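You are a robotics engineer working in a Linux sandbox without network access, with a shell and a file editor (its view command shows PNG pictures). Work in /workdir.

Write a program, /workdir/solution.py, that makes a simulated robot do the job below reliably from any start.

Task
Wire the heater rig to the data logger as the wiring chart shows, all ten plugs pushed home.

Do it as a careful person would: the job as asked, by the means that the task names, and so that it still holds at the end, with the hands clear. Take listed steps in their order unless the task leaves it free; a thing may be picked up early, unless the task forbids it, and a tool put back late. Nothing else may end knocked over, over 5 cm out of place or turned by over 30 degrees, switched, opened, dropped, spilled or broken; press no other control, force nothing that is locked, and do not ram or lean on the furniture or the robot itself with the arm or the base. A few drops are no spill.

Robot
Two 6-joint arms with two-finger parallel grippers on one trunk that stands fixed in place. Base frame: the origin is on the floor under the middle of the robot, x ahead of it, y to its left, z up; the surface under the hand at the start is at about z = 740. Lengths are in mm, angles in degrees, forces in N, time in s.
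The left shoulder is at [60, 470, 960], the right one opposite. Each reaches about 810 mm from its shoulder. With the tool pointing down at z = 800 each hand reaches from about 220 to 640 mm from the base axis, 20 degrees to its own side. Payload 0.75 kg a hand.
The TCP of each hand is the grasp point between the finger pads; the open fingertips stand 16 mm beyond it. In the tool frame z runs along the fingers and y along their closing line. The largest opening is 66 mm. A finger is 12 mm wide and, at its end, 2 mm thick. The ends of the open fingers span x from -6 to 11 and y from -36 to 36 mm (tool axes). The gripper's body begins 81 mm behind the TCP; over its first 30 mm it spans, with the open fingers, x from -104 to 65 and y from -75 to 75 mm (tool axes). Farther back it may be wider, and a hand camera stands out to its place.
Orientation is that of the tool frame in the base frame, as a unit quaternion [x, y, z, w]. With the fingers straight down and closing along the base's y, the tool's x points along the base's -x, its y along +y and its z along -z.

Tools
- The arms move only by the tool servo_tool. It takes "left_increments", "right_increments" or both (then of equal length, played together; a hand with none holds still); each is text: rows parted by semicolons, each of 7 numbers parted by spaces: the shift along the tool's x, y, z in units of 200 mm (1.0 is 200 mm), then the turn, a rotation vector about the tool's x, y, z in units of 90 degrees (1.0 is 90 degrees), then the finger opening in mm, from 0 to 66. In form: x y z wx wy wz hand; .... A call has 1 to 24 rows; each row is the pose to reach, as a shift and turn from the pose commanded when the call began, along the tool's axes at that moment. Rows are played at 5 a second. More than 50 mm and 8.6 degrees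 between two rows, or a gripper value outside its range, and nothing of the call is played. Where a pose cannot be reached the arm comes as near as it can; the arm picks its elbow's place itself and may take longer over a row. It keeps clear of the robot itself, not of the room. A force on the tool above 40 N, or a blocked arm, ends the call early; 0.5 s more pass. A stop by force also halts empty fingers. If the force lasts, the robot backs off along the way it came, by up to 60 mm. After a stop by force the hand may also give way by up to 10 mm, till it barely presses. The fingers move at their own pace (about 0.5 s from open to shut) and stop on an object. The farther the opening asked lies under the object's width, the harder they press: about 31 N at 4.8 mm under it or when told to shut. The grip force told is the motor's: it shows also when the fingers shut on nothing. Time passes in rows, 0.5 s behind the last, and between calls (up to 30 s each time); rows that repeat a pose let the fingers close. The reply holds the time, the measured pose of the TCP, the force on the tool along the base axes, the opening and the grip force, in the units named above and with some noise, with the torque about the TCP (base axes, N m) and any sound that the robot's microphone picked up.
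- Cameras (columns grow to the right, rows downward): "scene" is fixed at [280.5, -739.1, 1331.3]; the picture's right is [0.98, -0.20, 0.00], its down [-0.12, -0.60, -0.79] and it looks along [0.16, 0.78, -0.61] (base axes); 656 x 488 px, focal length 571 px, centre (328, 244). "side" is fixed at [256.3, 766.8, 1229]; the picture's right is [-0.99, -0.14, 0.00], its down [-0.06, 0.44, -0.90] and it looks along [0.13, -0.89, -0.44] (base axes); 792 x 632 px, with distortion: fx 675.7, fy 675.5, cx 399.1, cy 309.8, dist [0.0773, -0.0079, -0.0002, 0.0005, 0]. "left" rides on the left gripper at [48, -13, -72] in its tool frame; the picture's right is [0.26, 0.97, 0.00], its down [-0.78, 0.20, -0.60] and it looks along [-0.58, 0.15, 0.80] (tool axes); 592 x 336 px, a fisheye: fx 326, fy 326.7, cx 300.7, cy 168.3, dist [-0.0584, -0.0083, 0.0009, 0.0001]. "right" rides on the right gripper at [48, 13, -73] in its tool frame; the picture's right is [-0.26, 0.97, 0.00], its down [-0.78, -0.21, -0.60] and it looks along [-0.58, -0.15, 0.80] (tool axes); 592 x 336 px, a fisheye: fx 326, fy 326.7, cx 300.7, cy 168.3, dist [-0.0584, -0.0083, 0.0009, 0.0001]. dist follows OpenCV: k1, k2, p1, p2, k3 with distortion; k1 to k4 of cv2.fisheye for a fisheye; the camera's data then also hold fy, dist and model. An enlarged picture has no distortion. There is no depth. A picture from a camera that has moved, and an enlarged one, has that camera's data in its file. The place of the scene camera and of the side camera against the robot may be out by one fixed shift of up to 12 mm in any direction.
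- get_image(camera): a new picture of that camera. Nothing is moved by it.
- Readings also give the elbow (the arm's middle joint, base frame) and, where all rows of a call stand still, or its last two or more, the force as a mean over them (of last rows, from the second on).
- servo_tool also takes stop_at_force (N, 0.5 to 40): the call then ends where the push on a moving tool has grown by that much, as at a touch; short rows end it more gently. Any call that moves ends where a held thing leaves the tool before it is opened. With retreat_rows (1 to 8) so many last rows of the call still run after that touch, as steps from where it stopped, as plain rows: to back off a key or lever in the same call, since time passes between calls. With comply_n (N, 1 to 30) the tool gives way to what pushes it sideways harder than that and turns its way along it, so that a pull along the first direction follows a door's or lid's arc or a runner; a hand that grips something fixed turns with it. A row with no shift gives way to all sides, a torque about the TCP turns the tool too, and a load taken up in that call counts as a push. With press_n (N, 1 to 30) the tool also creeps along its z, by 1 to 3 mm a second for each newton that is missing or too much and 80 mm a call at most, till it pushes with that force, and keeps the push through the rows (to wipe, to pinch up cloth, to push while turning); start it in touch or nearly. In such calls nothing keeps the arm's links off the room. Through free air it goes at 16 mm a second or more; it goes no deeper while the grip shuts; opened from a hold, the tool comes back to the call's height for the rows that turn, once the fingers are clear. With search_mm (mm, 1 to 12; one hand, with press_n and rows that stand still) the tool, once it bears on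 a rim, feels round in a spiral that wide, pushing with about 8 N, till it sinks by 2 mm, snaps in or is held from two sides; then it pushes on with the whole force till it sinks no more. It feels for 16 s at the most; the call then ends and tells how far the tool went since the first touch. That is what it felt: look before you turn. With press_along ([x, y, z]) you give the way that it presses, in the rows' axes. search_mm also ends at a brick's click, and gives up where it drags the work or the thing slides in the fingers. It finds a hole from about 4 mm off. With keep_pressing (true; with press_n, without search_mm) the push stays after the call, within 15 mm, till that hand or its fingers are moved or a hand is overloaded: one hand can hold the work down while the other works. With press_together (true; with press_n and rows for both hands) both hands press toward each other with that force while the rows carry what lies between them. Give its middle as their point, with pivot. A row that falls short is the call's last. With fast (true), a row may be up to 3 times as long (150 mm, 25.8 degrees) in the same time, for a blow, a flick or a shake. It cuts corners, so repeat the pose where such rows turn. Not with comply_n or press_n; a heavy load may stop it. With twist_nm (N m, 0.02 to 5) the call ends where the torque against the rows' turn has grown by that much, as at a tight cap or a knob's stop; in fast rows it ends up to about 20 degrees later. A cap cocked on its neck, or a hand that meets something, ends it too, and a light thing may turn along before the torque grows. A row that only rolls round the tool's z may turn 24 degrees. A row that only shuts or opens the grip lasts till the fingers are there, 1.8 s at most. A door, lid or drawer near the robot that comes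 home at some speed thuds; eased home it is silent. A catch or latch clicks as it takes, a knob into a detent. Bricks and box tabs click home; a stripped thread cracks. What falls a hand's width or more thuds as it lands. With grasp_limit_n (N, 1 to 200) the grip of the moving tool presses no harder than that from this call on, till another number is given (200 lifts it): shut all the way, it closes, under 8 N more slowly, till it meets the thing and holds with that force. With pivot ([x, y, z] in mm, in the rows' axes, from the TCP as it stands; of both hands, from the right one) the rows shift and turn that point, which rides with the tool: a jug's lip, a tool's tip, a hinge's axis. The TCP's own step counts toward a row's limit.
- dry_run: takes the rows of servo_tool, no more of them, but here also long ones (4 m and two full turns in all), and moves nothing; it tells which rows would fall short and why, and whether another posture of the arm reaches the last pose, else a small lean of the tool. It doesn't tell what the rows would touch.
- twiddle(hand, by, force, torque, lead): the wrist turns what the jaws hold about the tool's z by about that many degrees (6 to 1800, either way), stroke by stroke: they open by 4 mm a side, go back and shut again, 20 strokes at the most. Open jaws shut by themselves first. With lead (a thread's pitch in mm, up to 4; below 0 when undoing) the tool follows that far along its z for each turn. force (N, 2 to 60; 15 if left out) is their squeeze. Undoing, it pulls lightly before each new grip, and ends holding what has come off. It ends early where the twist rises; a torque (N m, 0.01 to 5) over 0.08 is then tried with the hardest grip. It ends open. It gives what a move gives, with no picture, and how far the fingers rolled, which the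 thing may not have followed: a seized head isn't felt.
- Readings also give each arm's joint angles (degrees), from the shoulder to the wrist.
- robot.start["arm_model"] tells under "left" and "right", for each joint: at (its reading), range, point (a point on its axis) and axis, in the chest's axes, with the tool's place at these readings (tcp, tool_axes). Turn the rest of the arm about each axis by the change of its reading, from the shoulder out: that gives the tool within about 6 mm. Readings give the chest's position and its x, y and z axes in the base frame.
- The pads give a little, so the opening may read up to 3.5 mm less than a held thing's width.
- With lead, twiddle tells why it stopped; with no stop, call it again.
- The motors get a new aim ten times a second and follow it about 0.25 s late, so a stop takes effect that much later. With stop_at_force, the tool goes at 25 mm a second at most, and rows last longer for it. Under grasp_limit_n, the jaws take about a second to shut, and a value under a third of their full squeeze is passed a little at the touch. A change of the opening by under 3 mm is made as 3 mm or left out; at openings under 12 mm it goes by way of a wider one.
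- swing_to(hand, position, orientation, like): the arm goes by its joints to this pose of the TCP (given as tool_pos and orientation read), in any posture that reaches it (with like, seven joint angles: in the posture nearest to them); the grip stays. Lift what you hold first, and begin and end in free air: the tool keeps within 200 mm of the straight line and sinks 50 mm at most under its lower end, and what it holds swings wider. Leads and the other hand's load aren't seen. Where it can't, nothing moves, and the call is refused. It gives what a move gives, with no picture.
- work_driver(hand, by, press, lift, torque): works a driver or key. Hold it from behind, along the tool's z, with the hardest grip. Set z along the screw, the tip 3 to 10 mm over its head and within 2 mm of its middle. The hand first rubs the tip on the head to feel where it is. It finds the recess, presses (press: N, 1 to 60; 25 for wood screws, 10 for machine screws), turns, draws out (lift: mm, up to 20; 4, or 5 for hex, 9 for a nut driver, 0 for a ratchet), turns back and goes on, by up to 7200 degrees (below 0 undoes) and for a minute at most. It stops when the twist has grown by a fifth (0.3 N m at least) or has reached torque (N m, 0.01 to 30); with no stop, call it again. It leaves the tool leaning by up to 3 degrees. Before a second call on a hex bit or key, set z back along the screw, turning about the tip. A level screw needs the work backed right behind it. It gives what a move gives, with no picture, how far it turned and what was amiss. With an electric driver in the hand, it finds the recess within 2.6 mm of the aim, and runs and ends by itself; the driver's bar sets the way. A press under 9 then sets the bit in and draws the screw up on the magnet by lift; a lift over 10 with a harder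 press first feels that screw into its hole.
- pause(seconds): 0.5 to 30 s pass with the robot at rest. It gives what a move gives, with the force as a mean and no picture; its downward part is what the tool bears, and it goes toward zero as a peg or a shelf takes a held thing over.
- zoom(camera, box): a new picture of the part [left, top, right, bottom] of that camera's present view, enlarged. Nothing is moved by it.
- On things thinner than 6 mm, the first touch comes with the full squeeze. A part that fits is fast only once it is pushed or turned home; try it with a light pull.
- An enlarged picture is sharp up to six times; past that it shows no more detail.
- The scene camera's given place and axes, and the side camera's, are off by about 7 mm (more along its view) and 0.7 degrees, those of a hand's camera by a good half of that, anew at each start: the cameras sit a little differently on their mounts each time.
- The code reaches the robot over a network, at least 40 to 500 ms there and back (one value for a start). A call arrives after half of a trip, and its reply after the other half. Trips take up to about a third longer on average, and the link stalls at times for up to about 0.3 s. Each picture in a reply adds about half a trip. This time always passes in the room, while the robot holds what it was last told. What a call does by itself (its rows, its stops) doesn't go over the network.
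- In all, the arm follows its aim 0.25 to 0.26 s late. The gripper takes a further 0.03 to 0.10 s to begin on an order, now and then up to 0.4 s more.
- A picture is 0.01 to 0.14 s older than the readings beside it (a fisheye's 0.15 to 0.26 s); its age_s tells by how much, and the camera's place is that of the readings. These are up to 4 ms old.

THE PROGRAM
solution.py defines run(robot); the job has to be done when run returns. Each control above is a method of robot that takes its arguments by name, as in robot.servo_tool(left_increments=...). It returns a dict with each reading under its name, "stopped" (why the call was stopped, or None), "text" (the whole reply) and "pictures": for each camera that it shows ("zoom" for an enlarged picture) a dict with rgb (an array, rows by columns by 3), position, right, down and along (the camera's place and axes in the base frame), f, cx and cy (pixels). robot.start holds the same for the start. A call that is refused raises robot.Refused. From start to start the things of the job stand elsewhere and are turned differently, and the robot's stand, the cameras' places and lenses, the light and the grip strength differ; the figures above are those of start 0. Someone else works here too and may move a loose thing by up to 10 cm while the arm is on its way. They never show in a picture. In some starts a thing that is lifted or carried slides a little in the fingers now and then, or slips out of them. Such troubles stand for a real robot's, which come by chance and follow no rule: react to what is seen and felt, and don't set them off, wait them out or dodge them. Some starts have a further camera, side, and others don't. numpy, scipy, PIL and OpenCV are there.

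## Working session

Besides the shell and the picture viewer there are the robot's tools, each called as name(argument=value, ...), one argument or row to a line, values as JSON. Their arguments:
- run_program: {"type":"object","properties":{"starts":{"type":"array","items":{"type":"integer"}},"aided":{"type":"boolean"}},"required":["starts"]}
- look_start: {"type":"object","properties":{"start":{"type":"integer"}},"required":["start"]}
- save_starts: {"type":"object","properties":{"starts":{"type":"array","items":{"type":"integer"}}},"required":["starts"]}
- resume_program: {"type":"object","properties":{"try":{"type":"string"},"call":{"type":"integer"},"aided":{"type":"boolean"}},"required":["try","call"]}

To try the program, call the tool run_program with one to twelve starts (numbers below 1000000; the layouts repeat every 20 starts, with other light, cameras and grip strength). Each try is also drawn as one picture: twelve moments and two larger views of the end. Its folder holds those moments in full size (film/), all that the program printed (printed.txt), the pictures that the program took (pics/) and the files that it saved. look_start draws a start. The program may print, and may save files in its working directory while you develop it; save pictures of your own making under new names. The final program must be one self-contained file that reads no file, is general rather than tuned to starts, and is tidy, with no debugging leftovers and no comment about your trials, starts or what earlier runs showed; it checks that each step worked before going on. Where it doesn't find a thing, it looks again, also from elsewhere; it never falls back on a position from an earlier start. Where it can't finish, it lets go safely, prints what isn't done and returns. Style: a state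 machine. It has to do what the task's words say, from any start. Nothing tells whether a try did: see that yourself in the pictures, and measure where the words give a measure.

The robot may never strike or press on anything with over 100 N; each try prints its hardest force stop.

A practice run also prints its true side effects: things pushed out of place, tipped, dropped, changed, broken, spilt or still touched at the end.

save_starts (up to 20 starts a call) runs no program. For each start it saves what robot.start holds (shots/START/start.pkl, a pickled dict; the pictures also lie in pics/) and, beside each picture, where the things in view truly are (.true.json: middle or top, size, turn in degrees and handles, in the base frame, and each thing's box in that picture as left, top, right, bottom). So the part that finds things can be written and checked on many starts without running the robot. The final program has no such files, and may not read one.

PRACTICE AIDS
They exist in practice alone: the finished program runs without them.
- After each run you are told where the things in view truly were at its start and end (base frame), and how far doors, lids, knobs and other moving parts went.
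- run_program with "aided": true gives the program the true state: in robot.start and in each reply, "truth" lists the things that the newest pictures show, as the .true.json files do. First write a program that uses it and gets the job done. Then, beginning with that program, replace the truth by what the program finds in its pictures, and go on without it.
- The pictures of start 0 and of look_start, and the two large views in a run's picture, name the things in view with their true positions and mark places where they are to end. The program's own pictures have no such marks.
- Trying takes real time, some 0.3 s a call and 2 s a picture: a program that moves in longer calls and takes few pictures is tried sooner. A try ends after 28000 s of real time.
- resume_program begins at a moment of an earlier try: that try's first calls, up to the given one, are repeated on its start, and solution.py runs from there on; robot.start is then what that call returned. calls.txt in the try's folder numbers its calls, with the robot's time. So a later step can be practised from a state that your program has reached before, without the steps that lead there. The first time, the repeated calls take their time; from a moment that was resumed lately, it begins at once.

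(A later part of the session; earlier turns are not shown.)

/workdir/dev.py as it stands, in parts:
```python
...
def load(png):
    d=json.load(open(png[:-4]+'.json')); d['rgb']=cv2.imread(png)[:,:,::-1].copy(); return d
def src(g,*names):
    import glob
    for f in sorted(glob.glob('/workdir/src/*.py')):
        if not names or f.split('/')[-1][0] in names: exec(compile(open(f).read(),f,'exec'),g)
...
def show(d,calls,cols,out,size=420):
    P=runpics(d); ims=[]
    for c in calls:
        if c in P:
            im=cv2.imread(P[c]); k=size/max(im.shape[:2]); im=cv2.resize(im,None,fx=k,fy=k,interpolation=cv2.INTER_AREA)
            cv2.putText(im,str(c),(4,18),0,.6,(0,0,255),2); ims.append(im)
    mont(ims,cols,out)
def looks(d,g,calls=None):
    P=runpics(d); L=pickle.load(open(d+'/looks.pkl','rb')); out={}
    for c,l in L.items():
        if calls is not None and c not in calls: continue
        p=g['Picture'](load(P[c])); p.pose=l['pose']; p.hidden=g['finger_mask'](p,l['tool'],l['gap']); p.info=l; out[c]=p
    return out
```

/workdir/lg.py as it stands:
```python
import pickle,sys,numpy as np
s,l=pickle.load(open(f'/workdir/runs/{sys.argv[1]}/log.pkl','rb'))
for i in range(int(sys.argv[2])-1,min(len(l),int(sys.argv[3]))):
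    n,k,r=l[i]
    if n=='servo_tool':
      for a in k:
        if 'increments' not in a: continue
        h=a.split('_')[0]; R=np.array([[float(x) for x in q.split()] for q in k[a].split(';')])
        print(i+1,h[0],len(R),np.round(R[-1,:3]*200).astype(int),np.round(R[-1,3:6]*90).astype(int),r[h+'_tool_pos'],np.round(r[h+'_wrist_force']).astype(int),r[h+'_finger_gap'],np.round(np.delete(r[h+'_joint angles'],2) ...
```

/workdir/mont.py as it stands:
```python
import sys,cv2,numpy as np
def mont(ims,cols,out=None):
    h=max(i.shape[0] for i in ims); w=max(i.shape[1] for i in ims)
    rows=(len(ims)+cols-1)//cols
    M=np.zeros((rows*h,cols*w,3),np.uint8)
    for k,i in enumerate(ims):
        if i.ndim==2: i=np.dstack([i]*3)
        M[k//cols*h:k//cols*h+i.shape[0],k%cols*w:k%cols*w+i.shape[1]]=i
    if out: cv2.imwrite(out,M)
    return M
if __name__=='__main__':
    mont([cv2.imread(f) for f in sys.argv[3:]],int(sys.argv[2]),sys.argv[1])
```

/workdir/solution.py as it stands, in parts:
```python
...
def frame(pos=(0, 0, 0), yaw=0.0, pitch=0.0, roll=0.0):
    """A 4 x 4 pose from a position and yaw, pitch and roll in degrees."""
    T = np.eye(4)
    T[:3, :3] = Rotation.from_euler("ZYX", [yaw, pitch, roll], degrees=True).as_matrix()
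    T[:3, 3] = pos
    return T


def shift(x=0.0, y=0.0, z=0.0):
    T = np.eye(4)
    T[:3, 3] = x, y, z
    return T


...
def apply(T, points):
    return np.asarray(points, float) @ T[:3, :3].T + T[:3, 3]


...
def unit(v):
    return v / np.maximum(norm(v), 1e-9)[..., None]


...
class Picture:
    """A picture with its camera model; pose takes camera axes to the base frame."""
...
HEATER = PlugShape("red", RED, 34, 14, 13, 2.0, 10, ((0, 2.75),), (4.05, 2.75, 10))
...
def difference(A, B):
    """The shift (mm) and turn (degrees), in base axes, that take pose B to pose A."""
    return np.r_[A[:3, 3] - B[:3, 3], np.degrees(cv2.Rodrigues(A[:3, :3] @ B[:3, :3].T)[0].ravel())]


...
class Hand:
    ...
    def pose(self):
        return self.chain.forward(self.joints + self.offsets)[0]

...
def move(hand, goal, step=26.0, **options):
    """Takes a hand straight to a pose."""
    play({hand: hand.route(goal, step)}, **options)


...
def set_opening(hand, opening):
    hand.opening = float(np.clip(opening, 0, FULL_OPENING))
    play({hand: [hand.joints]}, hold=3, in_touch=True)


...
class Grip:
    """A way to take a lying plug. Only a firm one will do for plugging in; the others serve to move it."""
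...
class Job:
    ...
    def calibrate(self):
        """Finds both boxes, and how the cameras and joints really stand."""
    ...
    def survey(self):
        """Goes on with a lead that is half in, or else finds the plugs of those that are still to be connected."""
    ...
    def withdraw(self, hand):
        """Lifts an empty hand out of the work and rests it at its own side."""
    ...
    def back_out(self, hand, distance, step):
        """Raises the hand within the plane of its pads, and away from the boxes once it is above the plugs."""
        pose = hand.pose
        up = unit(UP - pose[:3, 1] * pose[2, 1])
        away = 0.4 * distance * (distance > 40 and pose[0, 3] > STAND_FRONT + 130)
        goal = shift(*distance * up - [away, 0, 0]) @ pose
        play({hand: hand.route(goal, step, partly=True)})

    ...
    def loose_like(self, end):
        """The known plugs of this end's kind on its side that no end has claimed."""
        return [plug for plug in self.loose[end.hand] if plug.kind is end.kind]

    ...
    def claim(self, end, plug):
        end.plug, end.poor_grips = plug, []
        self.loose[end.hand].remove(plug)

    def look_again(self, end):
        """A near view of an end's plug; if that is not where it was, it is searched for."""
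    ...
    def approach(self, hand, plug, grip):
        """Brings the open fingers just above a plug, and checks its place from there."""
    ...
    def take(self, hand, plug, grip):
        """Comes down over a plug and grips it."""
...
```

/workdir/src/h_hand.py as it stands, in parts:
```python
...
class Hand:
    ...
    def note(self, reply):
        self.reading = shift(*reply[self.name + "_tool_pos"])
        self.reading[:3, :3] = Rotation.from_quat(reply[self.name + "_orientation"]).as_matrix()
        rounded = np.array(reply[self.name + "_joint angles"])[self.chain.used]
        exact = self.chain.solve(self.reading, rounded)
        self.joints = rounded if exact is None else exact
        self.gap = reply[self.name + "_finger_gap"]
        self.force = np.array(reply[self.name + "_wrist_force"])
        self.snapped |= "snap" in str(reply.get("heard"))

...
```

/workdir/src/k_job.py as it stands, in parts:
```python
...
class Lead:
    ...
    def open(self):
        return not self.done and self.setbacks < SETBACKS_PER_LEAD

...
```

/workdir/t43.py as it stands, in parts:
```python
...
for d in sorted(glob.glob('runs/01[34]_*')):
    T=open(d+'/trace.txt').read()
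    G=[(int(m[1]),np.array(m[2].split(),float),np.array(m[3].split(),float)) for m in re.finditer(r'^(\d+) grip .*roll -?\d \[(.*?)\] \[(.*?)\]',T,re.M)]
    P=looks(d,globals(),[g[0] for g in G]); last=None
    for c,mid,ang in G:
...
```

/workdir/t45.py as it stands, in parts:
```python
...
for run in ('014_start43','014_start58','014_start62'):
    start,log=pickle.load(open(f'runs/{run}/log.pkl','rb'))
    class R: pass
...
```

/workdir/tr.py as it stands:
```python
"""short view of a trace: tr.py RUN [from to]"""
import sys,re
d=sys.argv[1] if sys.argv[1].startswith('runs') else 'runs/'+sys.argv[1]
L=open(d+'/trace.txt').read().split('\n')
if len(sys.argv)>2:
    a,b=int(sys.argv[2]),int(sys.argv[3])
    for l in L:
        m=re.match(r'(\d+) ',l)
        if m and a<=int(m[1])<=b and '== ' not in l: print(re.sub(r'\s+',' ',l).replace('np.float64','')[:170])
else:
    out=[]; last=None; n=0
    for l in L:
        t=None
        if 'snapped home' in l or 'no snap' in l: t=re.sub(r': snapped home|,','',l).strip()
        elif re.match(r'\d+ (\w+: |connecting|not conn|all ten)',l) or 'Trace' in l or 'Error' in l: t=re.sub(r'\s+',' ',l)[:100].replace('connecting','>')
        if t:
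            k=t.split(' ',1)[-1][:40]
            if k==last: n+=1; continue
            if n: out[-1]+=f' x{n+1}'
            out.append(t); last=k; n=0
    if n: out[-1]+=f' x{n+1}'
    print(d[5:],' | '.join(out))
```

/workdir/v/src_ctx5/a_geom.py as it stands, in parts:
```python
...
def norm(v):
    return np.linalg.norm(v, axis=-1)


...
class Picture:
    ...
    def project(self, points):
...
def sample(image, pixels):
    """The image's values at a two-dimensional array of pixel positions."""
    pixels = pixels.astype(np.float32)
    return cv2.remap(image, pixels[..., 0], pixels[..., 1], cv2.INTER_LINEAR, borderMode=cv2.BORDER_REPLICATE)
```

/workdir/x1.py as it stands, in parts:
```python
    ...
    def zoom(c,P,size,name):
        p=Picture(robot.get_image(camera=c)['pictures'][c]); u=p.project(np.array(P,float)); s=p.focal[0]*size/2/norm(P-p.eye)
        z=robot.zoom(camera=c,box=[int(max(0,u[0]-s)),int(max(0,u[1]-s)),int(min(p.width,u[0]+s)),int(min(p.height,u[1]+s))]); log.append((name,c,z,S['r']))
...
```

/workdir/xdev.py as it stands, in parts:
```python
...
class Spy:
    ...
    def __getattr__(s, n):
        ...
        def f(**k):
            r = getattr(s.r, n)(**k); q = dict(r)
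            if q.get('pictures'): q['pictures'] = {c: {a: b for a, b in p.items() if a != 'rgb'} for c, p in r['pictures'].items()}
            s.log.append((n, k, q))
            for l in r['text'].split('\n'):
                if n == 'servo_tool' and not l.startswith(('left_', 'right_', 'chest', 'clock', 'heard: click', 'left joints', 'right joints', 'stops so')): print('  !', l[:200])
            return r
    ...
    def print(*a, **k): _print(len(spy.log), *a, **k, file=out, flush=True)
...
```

View /workdir/v/a.png

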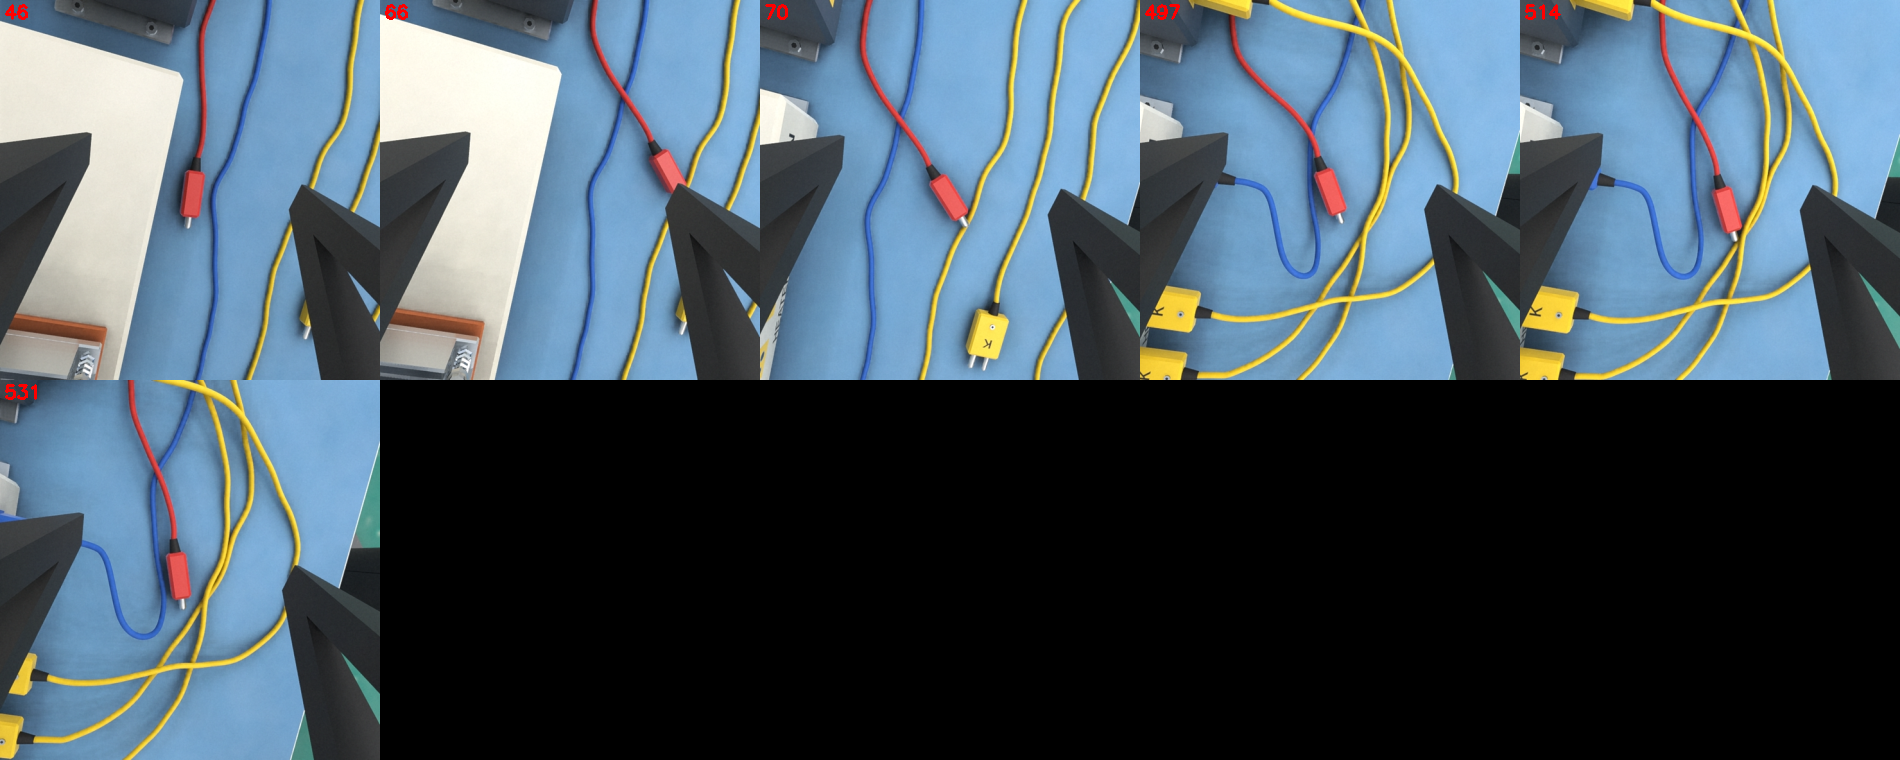

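```bash
cd /workdir && python3 - <<'E'
import dev,pickle
L=pickle.load(open('runs/016_start77/looks.pkl','rb'))
print([(c,l['hand'][0]) for c,l in L.items() if c<46 or 640<c<700])
dev.show('runs/016_start77',[c for c,l in L.items() if l['hand']=='right' and (20<c<46 or 668<c<700)],5,'v/a.png',380)
E
python3 tr.py 016_start77 668 702 | grep -v "near\|down " | cut -c1-190
```

```text
[(4, 'l'), (7, 'r'), (10, 'l'), (13, 'r'), (16, 'l'), (18, 'l'), (20, 'l'), (22, 'l'), (25, 'r'), (27, 'r'), (29, 'r'), (31, 'r'), (33, 'r'), (36, 'l'), (38, 'l'), (41, 'r'), (43, 'r'), (646, 'l'), (648, 'l'), (650, 'l'), (652, 'l'), (655, 'r'), (657, 'r'), (659, 'r'), (661, 'r'), (664, 'l'), (667, 'r'), (670, 'l'), (673, 'l'), (681, 'l'), (683, 'r'), (685, 'r'), (688, 'r'), (690, 'r'), (697, 'r')]
668 loose [('r', 406, 29, 747, 109, 1.27)]
668 loose [('r', 548, -435, 747, -85, 1.42)]
668 connecting HEATER to 24 V
670 grip 1.8 [21, 11, -11, 0, 3.5, 1.4, True, False] roll 0 [406. 28.7 746.7] [110.2 0.7 2.8]
681 slid [ 2. 0.1 1.9 1.6 -2.7 0.1]
685 grip 0.1 [21, 25, 0, 0, 5.5, 1.4, True, False] roll 0 [ 548.9 -435.2 745.3] [-84.6 -1.1 -3.6]
699 ! stopped in row 15 (left hand): the force on the tool passed its limit at 40 N (the readings are from after the stop); the commanded pose is now the measured one
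699 carry: stopped in row 15 (left hand): the force on the tool passed its limit at 40 N (the readings are from after the stop); the commanded pose is now the measured on
701 carry: the left hand did not get where it was sent
```

View /workdir/v/a.png

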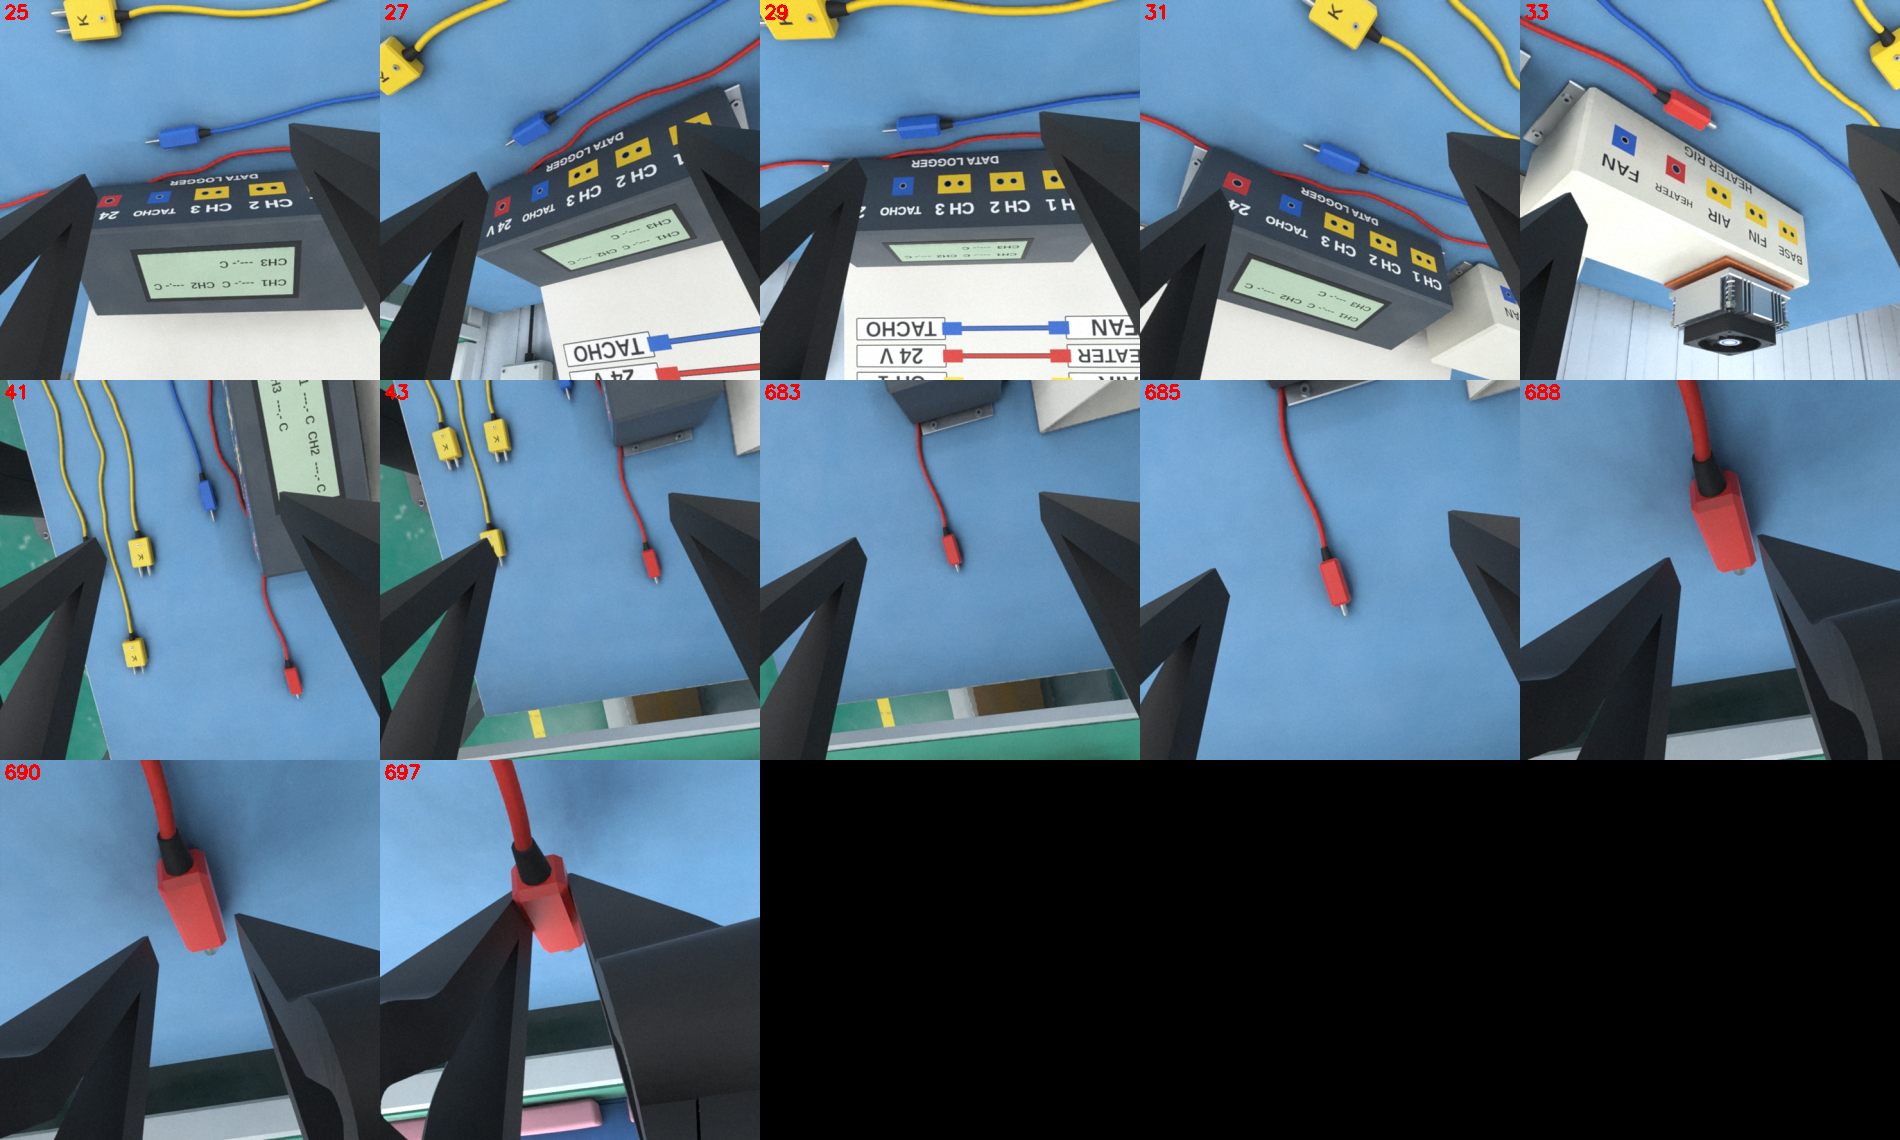

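```bash
cd /workdir && python3 - <<'E'
from dev import *
src(globals())
P=looks('runs/016_start77',globals(),[25,27,29,31,41,43,685]); ims=[]
for c,p in P.items():
    x,y=np.meshgrid(np.arange(570,500,-.2),np.arange(-170,-340,-.2),indexing='ij')
    im=sample(p.rgb,p.project(np.stack([x,y,0*x+742],-1)))[:,:,::-1].clip(0,255).astype(np.uint8).copy()
    cv2.putText(im,str(c),(2,14),0,.5,(255,255,255),1); ims.append(im)
    print(p.info['panels'][1][:3,3])
mont(ims[:4]+ims[5:],2,'v/a.png')
E
```

```text
[ 526.5  -188.21  766.5 ]
[ 526.5  -188.21  766.5 ]
[ 526.5  -188.21  766.5 ]
[ 526.5  -188.21  766.5 ]
[ 535.49 -174.47  776.  ]
[ 535.49 -174.47  776.  ]
[ 535.49 -174.47  776.  ]
```

View /workdir/v/a.png

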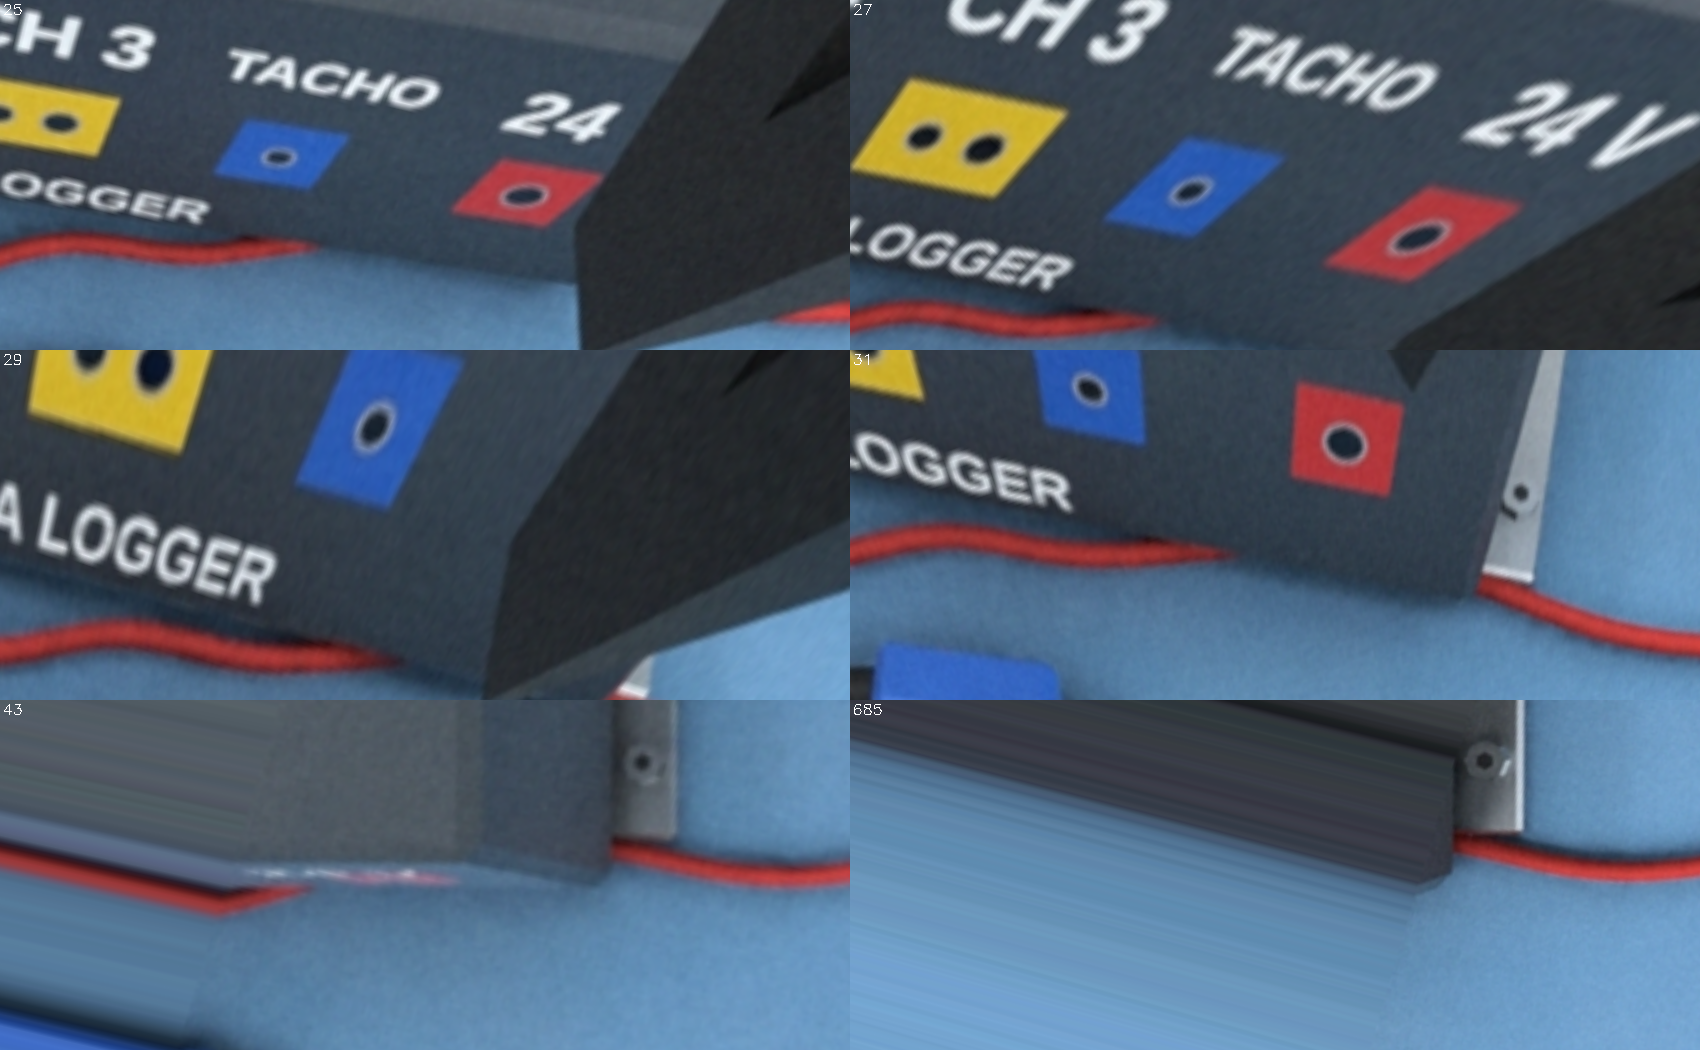

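```bash
cd /workdir && cat > x8.py <<'E'

def MAIN(job):
    job.calibrate(); job.survey()
    hand=job.hands[1]; job.lead=next(l for l in job.leads if l.kind is HEATER); end=job.end=next(e for e in job.lead.ends if e.hand is hand)
    job.claim(end,job.loose_like(end)[0]); picture=job.look_again(end); plug=end.plug
    grip=Grip(17,0,0,4.0,0.5,180)
    job.approach(hand,plug,grip); job.take(hand,plug,grip); job.back_out(hand,10.0,5.0)
    corner=apply(end.panel.pose,[3,-119,0]); start=hand.pose
    def snap():
        p=Picture(job.robot.start['pictures']['scene']); u=p.project(corner-[40,0,30])
        job.robot.zoom(camera='scene',box=[int(v) for v in (*u-(80,60),*u+(80,60))])
    snap()
    radial=unit((start[:3,3]-corner)*[1,1,0])
    for turn,out in [(-15,4),(-30,8),(-45,12),(-60,16),(-75,20),(-90,24),(-100,30),(-100,42),(-100,54),(-100,66),(-100,80),(-110,95),(-115,110)]:
        goal=shift(*corner)@frame(yaw=turn)@shift(*-corner+out*radial)@start
        try: move(hand,goal,6.0,in_touch=True,hold=2)
        except Trouble as t: print('T',t)
        print(turn,out,hand.pose[:3,3],difference(goal,hand.pose)[:3],hand.force,hand.gap)
        snap()
        if hand.gap<5: break
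    set_opening(hand,24); job.withdraw(hand); snap()
E
cat src/*.py xdev.py x8.py > solution.py; python3 tr.py 016_start73 44 48 | cut -c1-220; python3 tr.py 016_start73 515 530 | cut -c1-220;  python3 tr.py 016_start61 140 170 | cut -c1-150; python3 lg.py 016_start61 150 168;  python3 tr.py 016_start82 402 440 | cut -c1-150; python3 lg.py 016_start82 410 432
```

```text
44 loose [('y', 329, 164, 748, 99, 1.36), ('y', 397, 69, 747, 79, 1.35), ('y', 257, 227, 749, 88, 1.34), ('r', 343, 37, 750, 103, 1.17), ('b', 375, 185, 747, 91, 1.41)]
44 loose [('y', 335, -422, 746, -97, 1.4), ('y', 363, -327, 746, -91, 1.4), ('y', 243, -272, 748, -92, 1.38), ('r', 455, -449, 746, -77, 1.28), ('b', 400, -308, 747, -77,
44 connecting FIN to CH 3
46 fetch: the yellow plug lies where the fingers cannot get at it
520 loose [('y', 361, 108, 750, 94, 1.37), ('y', 329, 163, 748, 99, 1.36), ('y', 256, 227, 747, 89, 1.32)]
520 loose [('y', 303, -330, 747, -90, 1.42), ('y', 338, -388, 746, -98, 1.4), ('y', 242, -270, 745, -91, 1.39)]
520 connecting FIN to CH 3
522 fetch: the yellow plug lies where the fingers cannot get at it
527 grip 0.6 [21, 18, 0, 0, 3.5, 1.4, True, False] roll 0 [360.5 107.8 748.3] [93.7 -0.3 1.3]
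530 near 0.98 [-1.1 -1.1 -1.3 -1.3 0.2 0. ]
141 moves 27 10 [0, 0, 28]
144 grip 4.8 [17, 15, 0, 0, 4.0, 0.5, False, False] roll 0 [ 400.9 -228.1 747.5] [-78.1 -0.2 -2.3]
144 spot [ 404.4 -314.7 748.5] [-78.1 0. 0. ]
148 near 0.89 [ 0.1 0.8 -1.6 1.8 0.6 -0.4]
150 down -0.4 [-0.6 0.1 -0.4] [-4.5 -2.2 2.9]
157 ! stopped in row 4 (right hand): the force on the tool passed its limit at 47 N (the readings are from after the stop); the commanded pose is now 
157 fetch: stopped in row 4 (right hand): the force on the tool passed its limit at 47 N (the readings are from after the stop); the commanded pose is
159 ! stopped in row 6 (right hand): the force on the tool passed its limit at 40 N (the readings are from after the stop); the commanded pose is now 
159 recover: stopped in row 6 (right hand): the force on the tool passed its limit at 40 N (the readings are from after the stop); the commanded pose 
161 ! stopped in row 6 (right hand): the force on the tool passed its limit at 40 N (the readings are from after the stop); the commanded pose is now 
161 recover: stopped in row 6 (right hand): the force on the tool passed its limit at 40 N (the readings are from after the stop); the commanded pose 
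163 ! stopped in row 6 (right hand): the force on the tool passed its limit at 40 N (the readings are from after the stop); the commanded pose is now 
163 recover: stopped in row 6 (right hand): the force on the tool passed its limit at 40 N (the readings are from after the stop); the commanded pose 
165 ! stopped in row 7 (right hand): the force on the tool passed its limit at 40 N (the readings are from after the stop); the commanded pose is now 
165 recover: stopped in row 7 (right hand): the force on the tool passed its limit at 40 N (the readings are from after the stop); the commanded pose 
169 grip 0.8 [21, 25, 0, 0, 5.5, 1.4, True, False] roll 0 [ 403.4 -286.4 747. ] [-77.2 -0.3 -2.6]
150 r 4 [4 7 6] [-1  0  0] [393.8, -235.5, 761.7] [-4 -2  3] 32.8 [ 39  36  98 -11  56 125] 
151 r 4 [0 1 0] [0 0 0] [394.8, -235.5, 761.9] [-4 -4  2] 23.9 [ 39  36  98 -11  56 125] 
152 r 5 [ -4   1 -34] [-1  1  0] [395.0, -233.4, 784.8] [ 1  2 -5] 23.9 [ 39  34  98 -10  58 123] 
153 r 9 [-69 -22  20] [ 0 -1  0] [394.6, -291.1, 788.5] [12 11 -6] 24.1 [ 34  27 109 -13  51 119] 
154 r 7 [-7 -9 36] [ 3 -2  2] [397.3, -294.9, 770.3] [11 15  7] 24.1 [ 33  30 109 -14  48 120] 
155 r 4 [ 7  8 -9] [-2  1 -1] [395.9, -297.0, 768.4] [4 7 3] 36.1 [ 33  30 109 -14  48 120] 
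156 r 6 [ -3   1 -39] [-2  1 -1] [392.8, -294.8, 794.0] [  7   8 -10] 36.3 [ 33  26 109 -13  52 119] 
157 r 7 [ -7 -34 -54] [ 1  0 -1] [385.8, -288.0, 818.2] [  7   4 -11] 41.1 [ 34  22 111 -12  53 117] stopped in row 4 (right hand): the force
159 r 6 [ -2   1 -36] [-1  1 -1] [388.0, -284.0, 822.8] [  7   3 -12] 40.6 [ 34  22 110 -11  54 116] stopped in row 6 (right hand): the force
161 r 6 [ -2   0 -36] [-1  1 -1] [390.1, -281.8, 825.2] [  8   4 -12] 40.6 [ 34  22 108 -11  55 114] stopped in row 6 (right hand): the force
163 r 6 [ -2   1 -36] [-1  1 -1] [389.6, -280.8, 825.9] [  6   4 -13] 40.8 [ 34  22 107 -10  57 112] stopped in row 6 (right hand): the force
165 r 7 [ -4   1 -35] [-1  1  0] [390.6, -280.5, 835.6] [-1 -2  2] 38.4 [ 34  22 106  -9  59 111] stopped in row 7 (right hand): the force
167 r 11 [ -48  -92 -139] [ -8  13 -44] [317.2, -329.5, 976.9] [ 0  2 -3] 66.0 [ 26  -9 116   5  74  52] 
168 r 15 [-87  80  46] [-19  26  59] [429.6, -294.5, 934.2] [-3 -1  1] 66.0 [  9  11 108  40  62  78] 
402 loose [('y', 431, 357, 747, 78, 1.45), ('y', 362, 273, 747, 92, 1.38)]
402 loose [('y', 322, -128, 749, -103, 1.32), ('y', 399, -220, 746, -88, 1.3)]
402 connecting FIN to CH 3
404 grip 4.5 [17, 15, 0, 0, 4.0, 0.5, False, False] roll 0 [ 398.8 -219.5 747.7] [-88.7 0.2 -0.3]
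404 spot [ 369.2 -256.5 748.5] [-88.7 0. 0. ]
407 near 0.8 [-0.4 0.2 -1. 0.3 -0.2 0.2]
410 down 1.4 [-0.9 -1. -2.1] [ 1.1 1.7 -3.6]
417 ! stopped in row 6 (right hand): the force on the tool passed its limit at 40 N (the readings are from after the stop); the commanded pose is now 
417 fetch: stopped in row 6 (right hand): the force on the tool passed its limit at 40 N (the readings are from after the stop); the commanded pose is
420 ! stopped in row 5 (right hand): the force on the tool passed its limit at 46 N (the readings are from after the stop); the commanded pose is now 
420 recover: stopped in row 5 (right hand): the force on the tool passed its limit at 46 N (the readings are from after the stop); the commanded pose 
423 ! stopped in row 3 (right hand): the force on the tool passed its limit at 47 N (the readings are from after the stop); the commanded pose is now 
423 recover: stopped in row 3 (right hand): the force on the tool passed its limit at 47 N (the readings are from after the stop); the commanded pose 
426 ! stopped in row 3 (right hand): the force on the tool passed its limit at 49 N (the readings are from after the stop); the commanded pose is now 
426 recover: stopped in row 3 (right hand): the force on the tool passed its limit at 49 N (the readings are from after the stop); the commanded pose 
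429 ! heard: pop
429 ! stopped in row 3 (right hand): the force on the tool passed its limit at 46 N (the readings are from after the stop); the commanded pose is now 
429 recover: stopped in row 3 (right hand): the force on the tool passed its limit at 46 N (the readings are from after the stop); the commanded pose 
434 grip 3.8 [27, 15, 0, 0, 4.0, 0.5, False, False] roll 0 [ 376.2 -244.1 747.5] [-88.5 -0.3 -1.4]
434 spot [ 356.6 -321.1 748.5] [-88.5 0. 0. ]
437 near 0.98 [-0.2 0.3 -0.8 1.6 0.4 0.1]
410 r 2 [  3   6 -15] [-1  1  0] [399.0, -213.3, 761.0] [ 1  2 -4] 32.5 [ 41  38  94 -10  56 138] 
411 r 4 [ 1  1 -1] [0 0 0] [399.5, -212.9, 761.7] [-1  0  0] 23.7 [ 41  38  94 -10  56 138] 
412 r 5 [ -5   0 -24] [0 0 0] [399.5, -212.6, 784.0] [ 0  0 -3] 23.7 [ 41  35  94 -10  59 138] 
413 r 5 [-22 -36  10] [ 1 -1  0] [376.8, -235.0, 785.6] [11  4 -4] 23.9 [ 41  30 104 -12  54 140] 
414 r 7 [  4 -13  34] [ 3 -2  0] [374.9, -238.5, 763.1] [13 -1  3] 23.9 [ 41  33 104 -12  52 141] 
415 r 4 [-4  7 -2] [-1  0  0] [371.8, -238.1, 761.3] [6 1 3] 35.9 [ 41  33 104 -12  52 141] 
416 r 7 [ -3   2 -40] [-1  1  0] [371.0, -237.3, 790.9] [ 6  0 -5] 35.7 [ 41  29 104 -10  56 140] 
417 r 7 [-16 -29 -54] [1 0 0] [379.1, -245.2, 839.5] [ 8  1 -6] 41.6 [ 40  22 105 -12  59 139] stopped in row 6 (right hand): the force
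419 l 2 [ 3 -4  9] [-2  2  0] [327.0, 333.0, 975.0] [-4  3 -2] 65.7 [ 26  -8 115   1  74  58] 
420 r 14 [-107  -36 -131] [ -5  14 -60] [378.0, -255.4, 858.1] [  6   3 -10] 65.9 [ 38  16 109 -10  56 120] stopped in row 5 (right hand): the force
422 l 2 [  1   0 -12] [ 2 -1  1] [325.7, 333.2, 983.0] [ 2 -2 -2] 65.7 [ 26  -9 115   1  74  57] 
423 r 11 [ -73  -55 -122] [ -3  11 -45] [381.4, -259.4, 862.3] [ 6  3 -9] 65.9 [ 37  15 110  -8  54 109] stopped in row 3 (right hand): the force
425 l 2 [-4 -1 11] [-1  1 -1] [327.9, 333.7, 974.0] [-2  1  0] 65.7 [ 26  -7 115   1  74  57] 
426 r 10 [ -54  -65 -121] [ -3   9 -36] [383.3, -262.2, 864.7] [ 6  3 -8] 65.9 [ 35  14 111  -6  53 100] stopped in row 3 (right hand): the force
428 l 2 [  4  -1 -13] [ 2 -1  0] [324.6, 332.6, 982.4] [ 1  1 -3] 65.7 [ 27  -9 115   1  75  58] 
429 r 9 [ -39  -70 -122] [ -2   7 -29] [379.0, -268.6, 876.1] [-4 -3  1] 65.9 [ 34  12 112  -4  54  91] stopped in row 3 (right hand): the force
431 l 2 [-5 -1 10] [-1  1  0] [327.6, 333.3, 973.6] [-2  0  0] 65.7 [ 26  -7 115   1  74  57] 
432 r 8 [ -24  -66 -112] [ -1   6 -23] [331.6, -321.4, 979.5] [ 1  1 -2] 65.9 [ 27  -8 115   3  71  58] 
```

run_program(
  starts=[17],
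)

```text
start 17: the program ran to its end; ended at 93 s after 46 calls; force stops 0; side effects: none; picture: runs/017_start17/film.png
truly, at the start (base frame, mm): thermocouple lead middle [329.0, 13.0, 742.0]; thermocouple plug middle [320.0, 263.0, 746.0], turned 2.0 degrees; thermocouple plug middle [338.0, -236.0, 746.0], turned -178.0 degrees; thermocouple lead middle [372.0, -119.0, 742.0]; thermocouple plug middle [383.0, 130.0, 746.0], turned -2.0 degrees; thermocouple plug middle [364.0, -368.0, 746.0], turned 178.0 degrees; thermocouple lead middle [417.0, 5.0, 742.0]; thermocouple plug middle [429.0, 255.0, 746.0], turned -3.0 degrees; thermocouple plug middle [404.0, -243.0, 746.0], turned 177.0 degrees; heater lead middle [532.0, -186.0, 742.0]; heater plug middle [510.0, 61.0, 746.0], turned 5.0 degrees; heater plug middle [554.0, -433.0, 746.0], turned -175.0 degrees; fan lead middle [481.0, 53.0, 742.0]; fan plug middle [467.0, 302.0, 746.0], turned 3.0 degrees; fan plug middle [498.0, -197.0, 746.0], turned -177.0 degrees
truly, at the end (base frame, mm): thermocouple lead middle [329.0, 13.0, 742.0]; thermocouple plug middle [320.0, 263.0, 746.0], turned 2.0 degrees; thermocouple plug middle [338.0, -236.0, 746.0], turned -178.0 degrees; thermocouple lead middle [372.0, -119.0, 742.0]; thermocouple plug middle [383.0, 130.0, 746.0], turned -2.0 degrees; thermocouple plug middle [364.0, -368.0, 746.0], turned 178.0 degrees; thermocouple lead middle [417.0, 5.0, 742.0]; thermocouple plug middle [429.0, 255.0, 746.0], turned -3.0 degrees; thermocouple plug middle [404.0, -243.0, 746.0], turned 177.0 degrees; heater lead middle [532.0, -186.0, 742.0]; heater plug middle [510.0, 61.0, 746.0], turned 5.0 degrees; heater plug middle [554.0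, -433.0, 746.0], turned -175.0 degrees; fan lead middle [481.0, 53.0, 742.0]; fan plug middle [467.0, 302.0, 746.0], turned 3.0 degrees; fan plug middle [498.0, -197.0, 746.0], turned -177.0 degrees; antistatic foam pad middle [630.0, -717.0, 814.0]
CRASH
home 0 setbacks 0 real s 66
```

```bash
cd /workdir && tail -8 runs/017_start17/trace.txt | cut -c1-200; cat > t47.py <<'E'
# relocations: picture before with spot arrow, and the peak force on the way
import dev,sys,pickle,re,glob
from dev import *
src(globals())
ims=[]
for d in sorted(glob.glob('runs/'+sys.argv[1]+'_*')):
    T=open(d+'/trace.txt').read(); log=pickle.load(open(d+'/log.pkl','rb'))[1]
    G=[(int(m[1]),np.array(m[2].split(),float),np.array(m[3].split(),float),np.array(m[4].split(),float)) for m in re.finditer(r'^(\d+) grip .*roll -?\d \[(.*?)\] \[(.*?)\]\n\d+ spot \[(.*?)\]',T,re.M)]
    L=pickle.load(open(d+'/looks.pkl','rb')); n=0
    for c,mid,ang,spot in G:
        k=max(q for q in L if q<=c); p=looks(d,globals(),[k])[k]; h=p.info['hand']
        if d.endswith('69') and 205<c<340 or d.endswith('77'): continue
        F=[norm(np.array(r[h+'_wrist_force'])[:2]) for n,kk,r in log[c+4:c+16] if n=='servo_tool' and r[h+'_finger_gap']<40]
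        stop=any(r['stopped'] or 'pop' in r['text'] for n,kk,r in log[c:c+18] if n=='servo_tool')
        x,y=np.meshgrid(mid[0]+np.arange(110,-110,-.75),mid[1]+np.arange(110,-110,-.75),indexing='ij')
        im=sample(p.rgb,p.project(np.stack([x,y,0*x+750],-1)))[:,:,::-1].clip(0,255).astype(np.uint8).copy()
        e=spot-17*np.array([np.cos(np.radians(ang[0])),np.sin(np.radians(ang[0])),0])-mid
        cv2.arrowedLine(im,(147,147),(int(147-e[1]/.75),int(147-e[0]/.75)),(255,255,255),1)
        cv2.putText(im,f'{d[-2:]}:{c} {max(F,default=0):.0f}N'+' STOP'*stop,(2,14),0,.5,(255,255,255),1); ims.append(im)
print(len(ims)); mont(ims,6,'v/a.png')
E
python3 t47.py 016
```

```text
    ~~~~~~~^^^^^^^^^^^^^^^^^^^^^^^^^^^^
  File "solution.py", line 1577, in go
    follow_ways({hand: plan_way(hand, goal, self.obstacles(hand), load, step)}, **options)
                       ~~~~~~~~^^^^^^^^^^^^^^^^^^^^^^^^^^^^^^^^^^^^^^^^^^^^^^
  File "solution.py", line 1074, in plan_way
    raise OutOfReach(f"the {hand.name} hand has no clear way to {np.round(goal[:3, 3])}")
<run_path>.OutOfReach: the right hand has no clear way to [ 549. -431.  803.]

40
```

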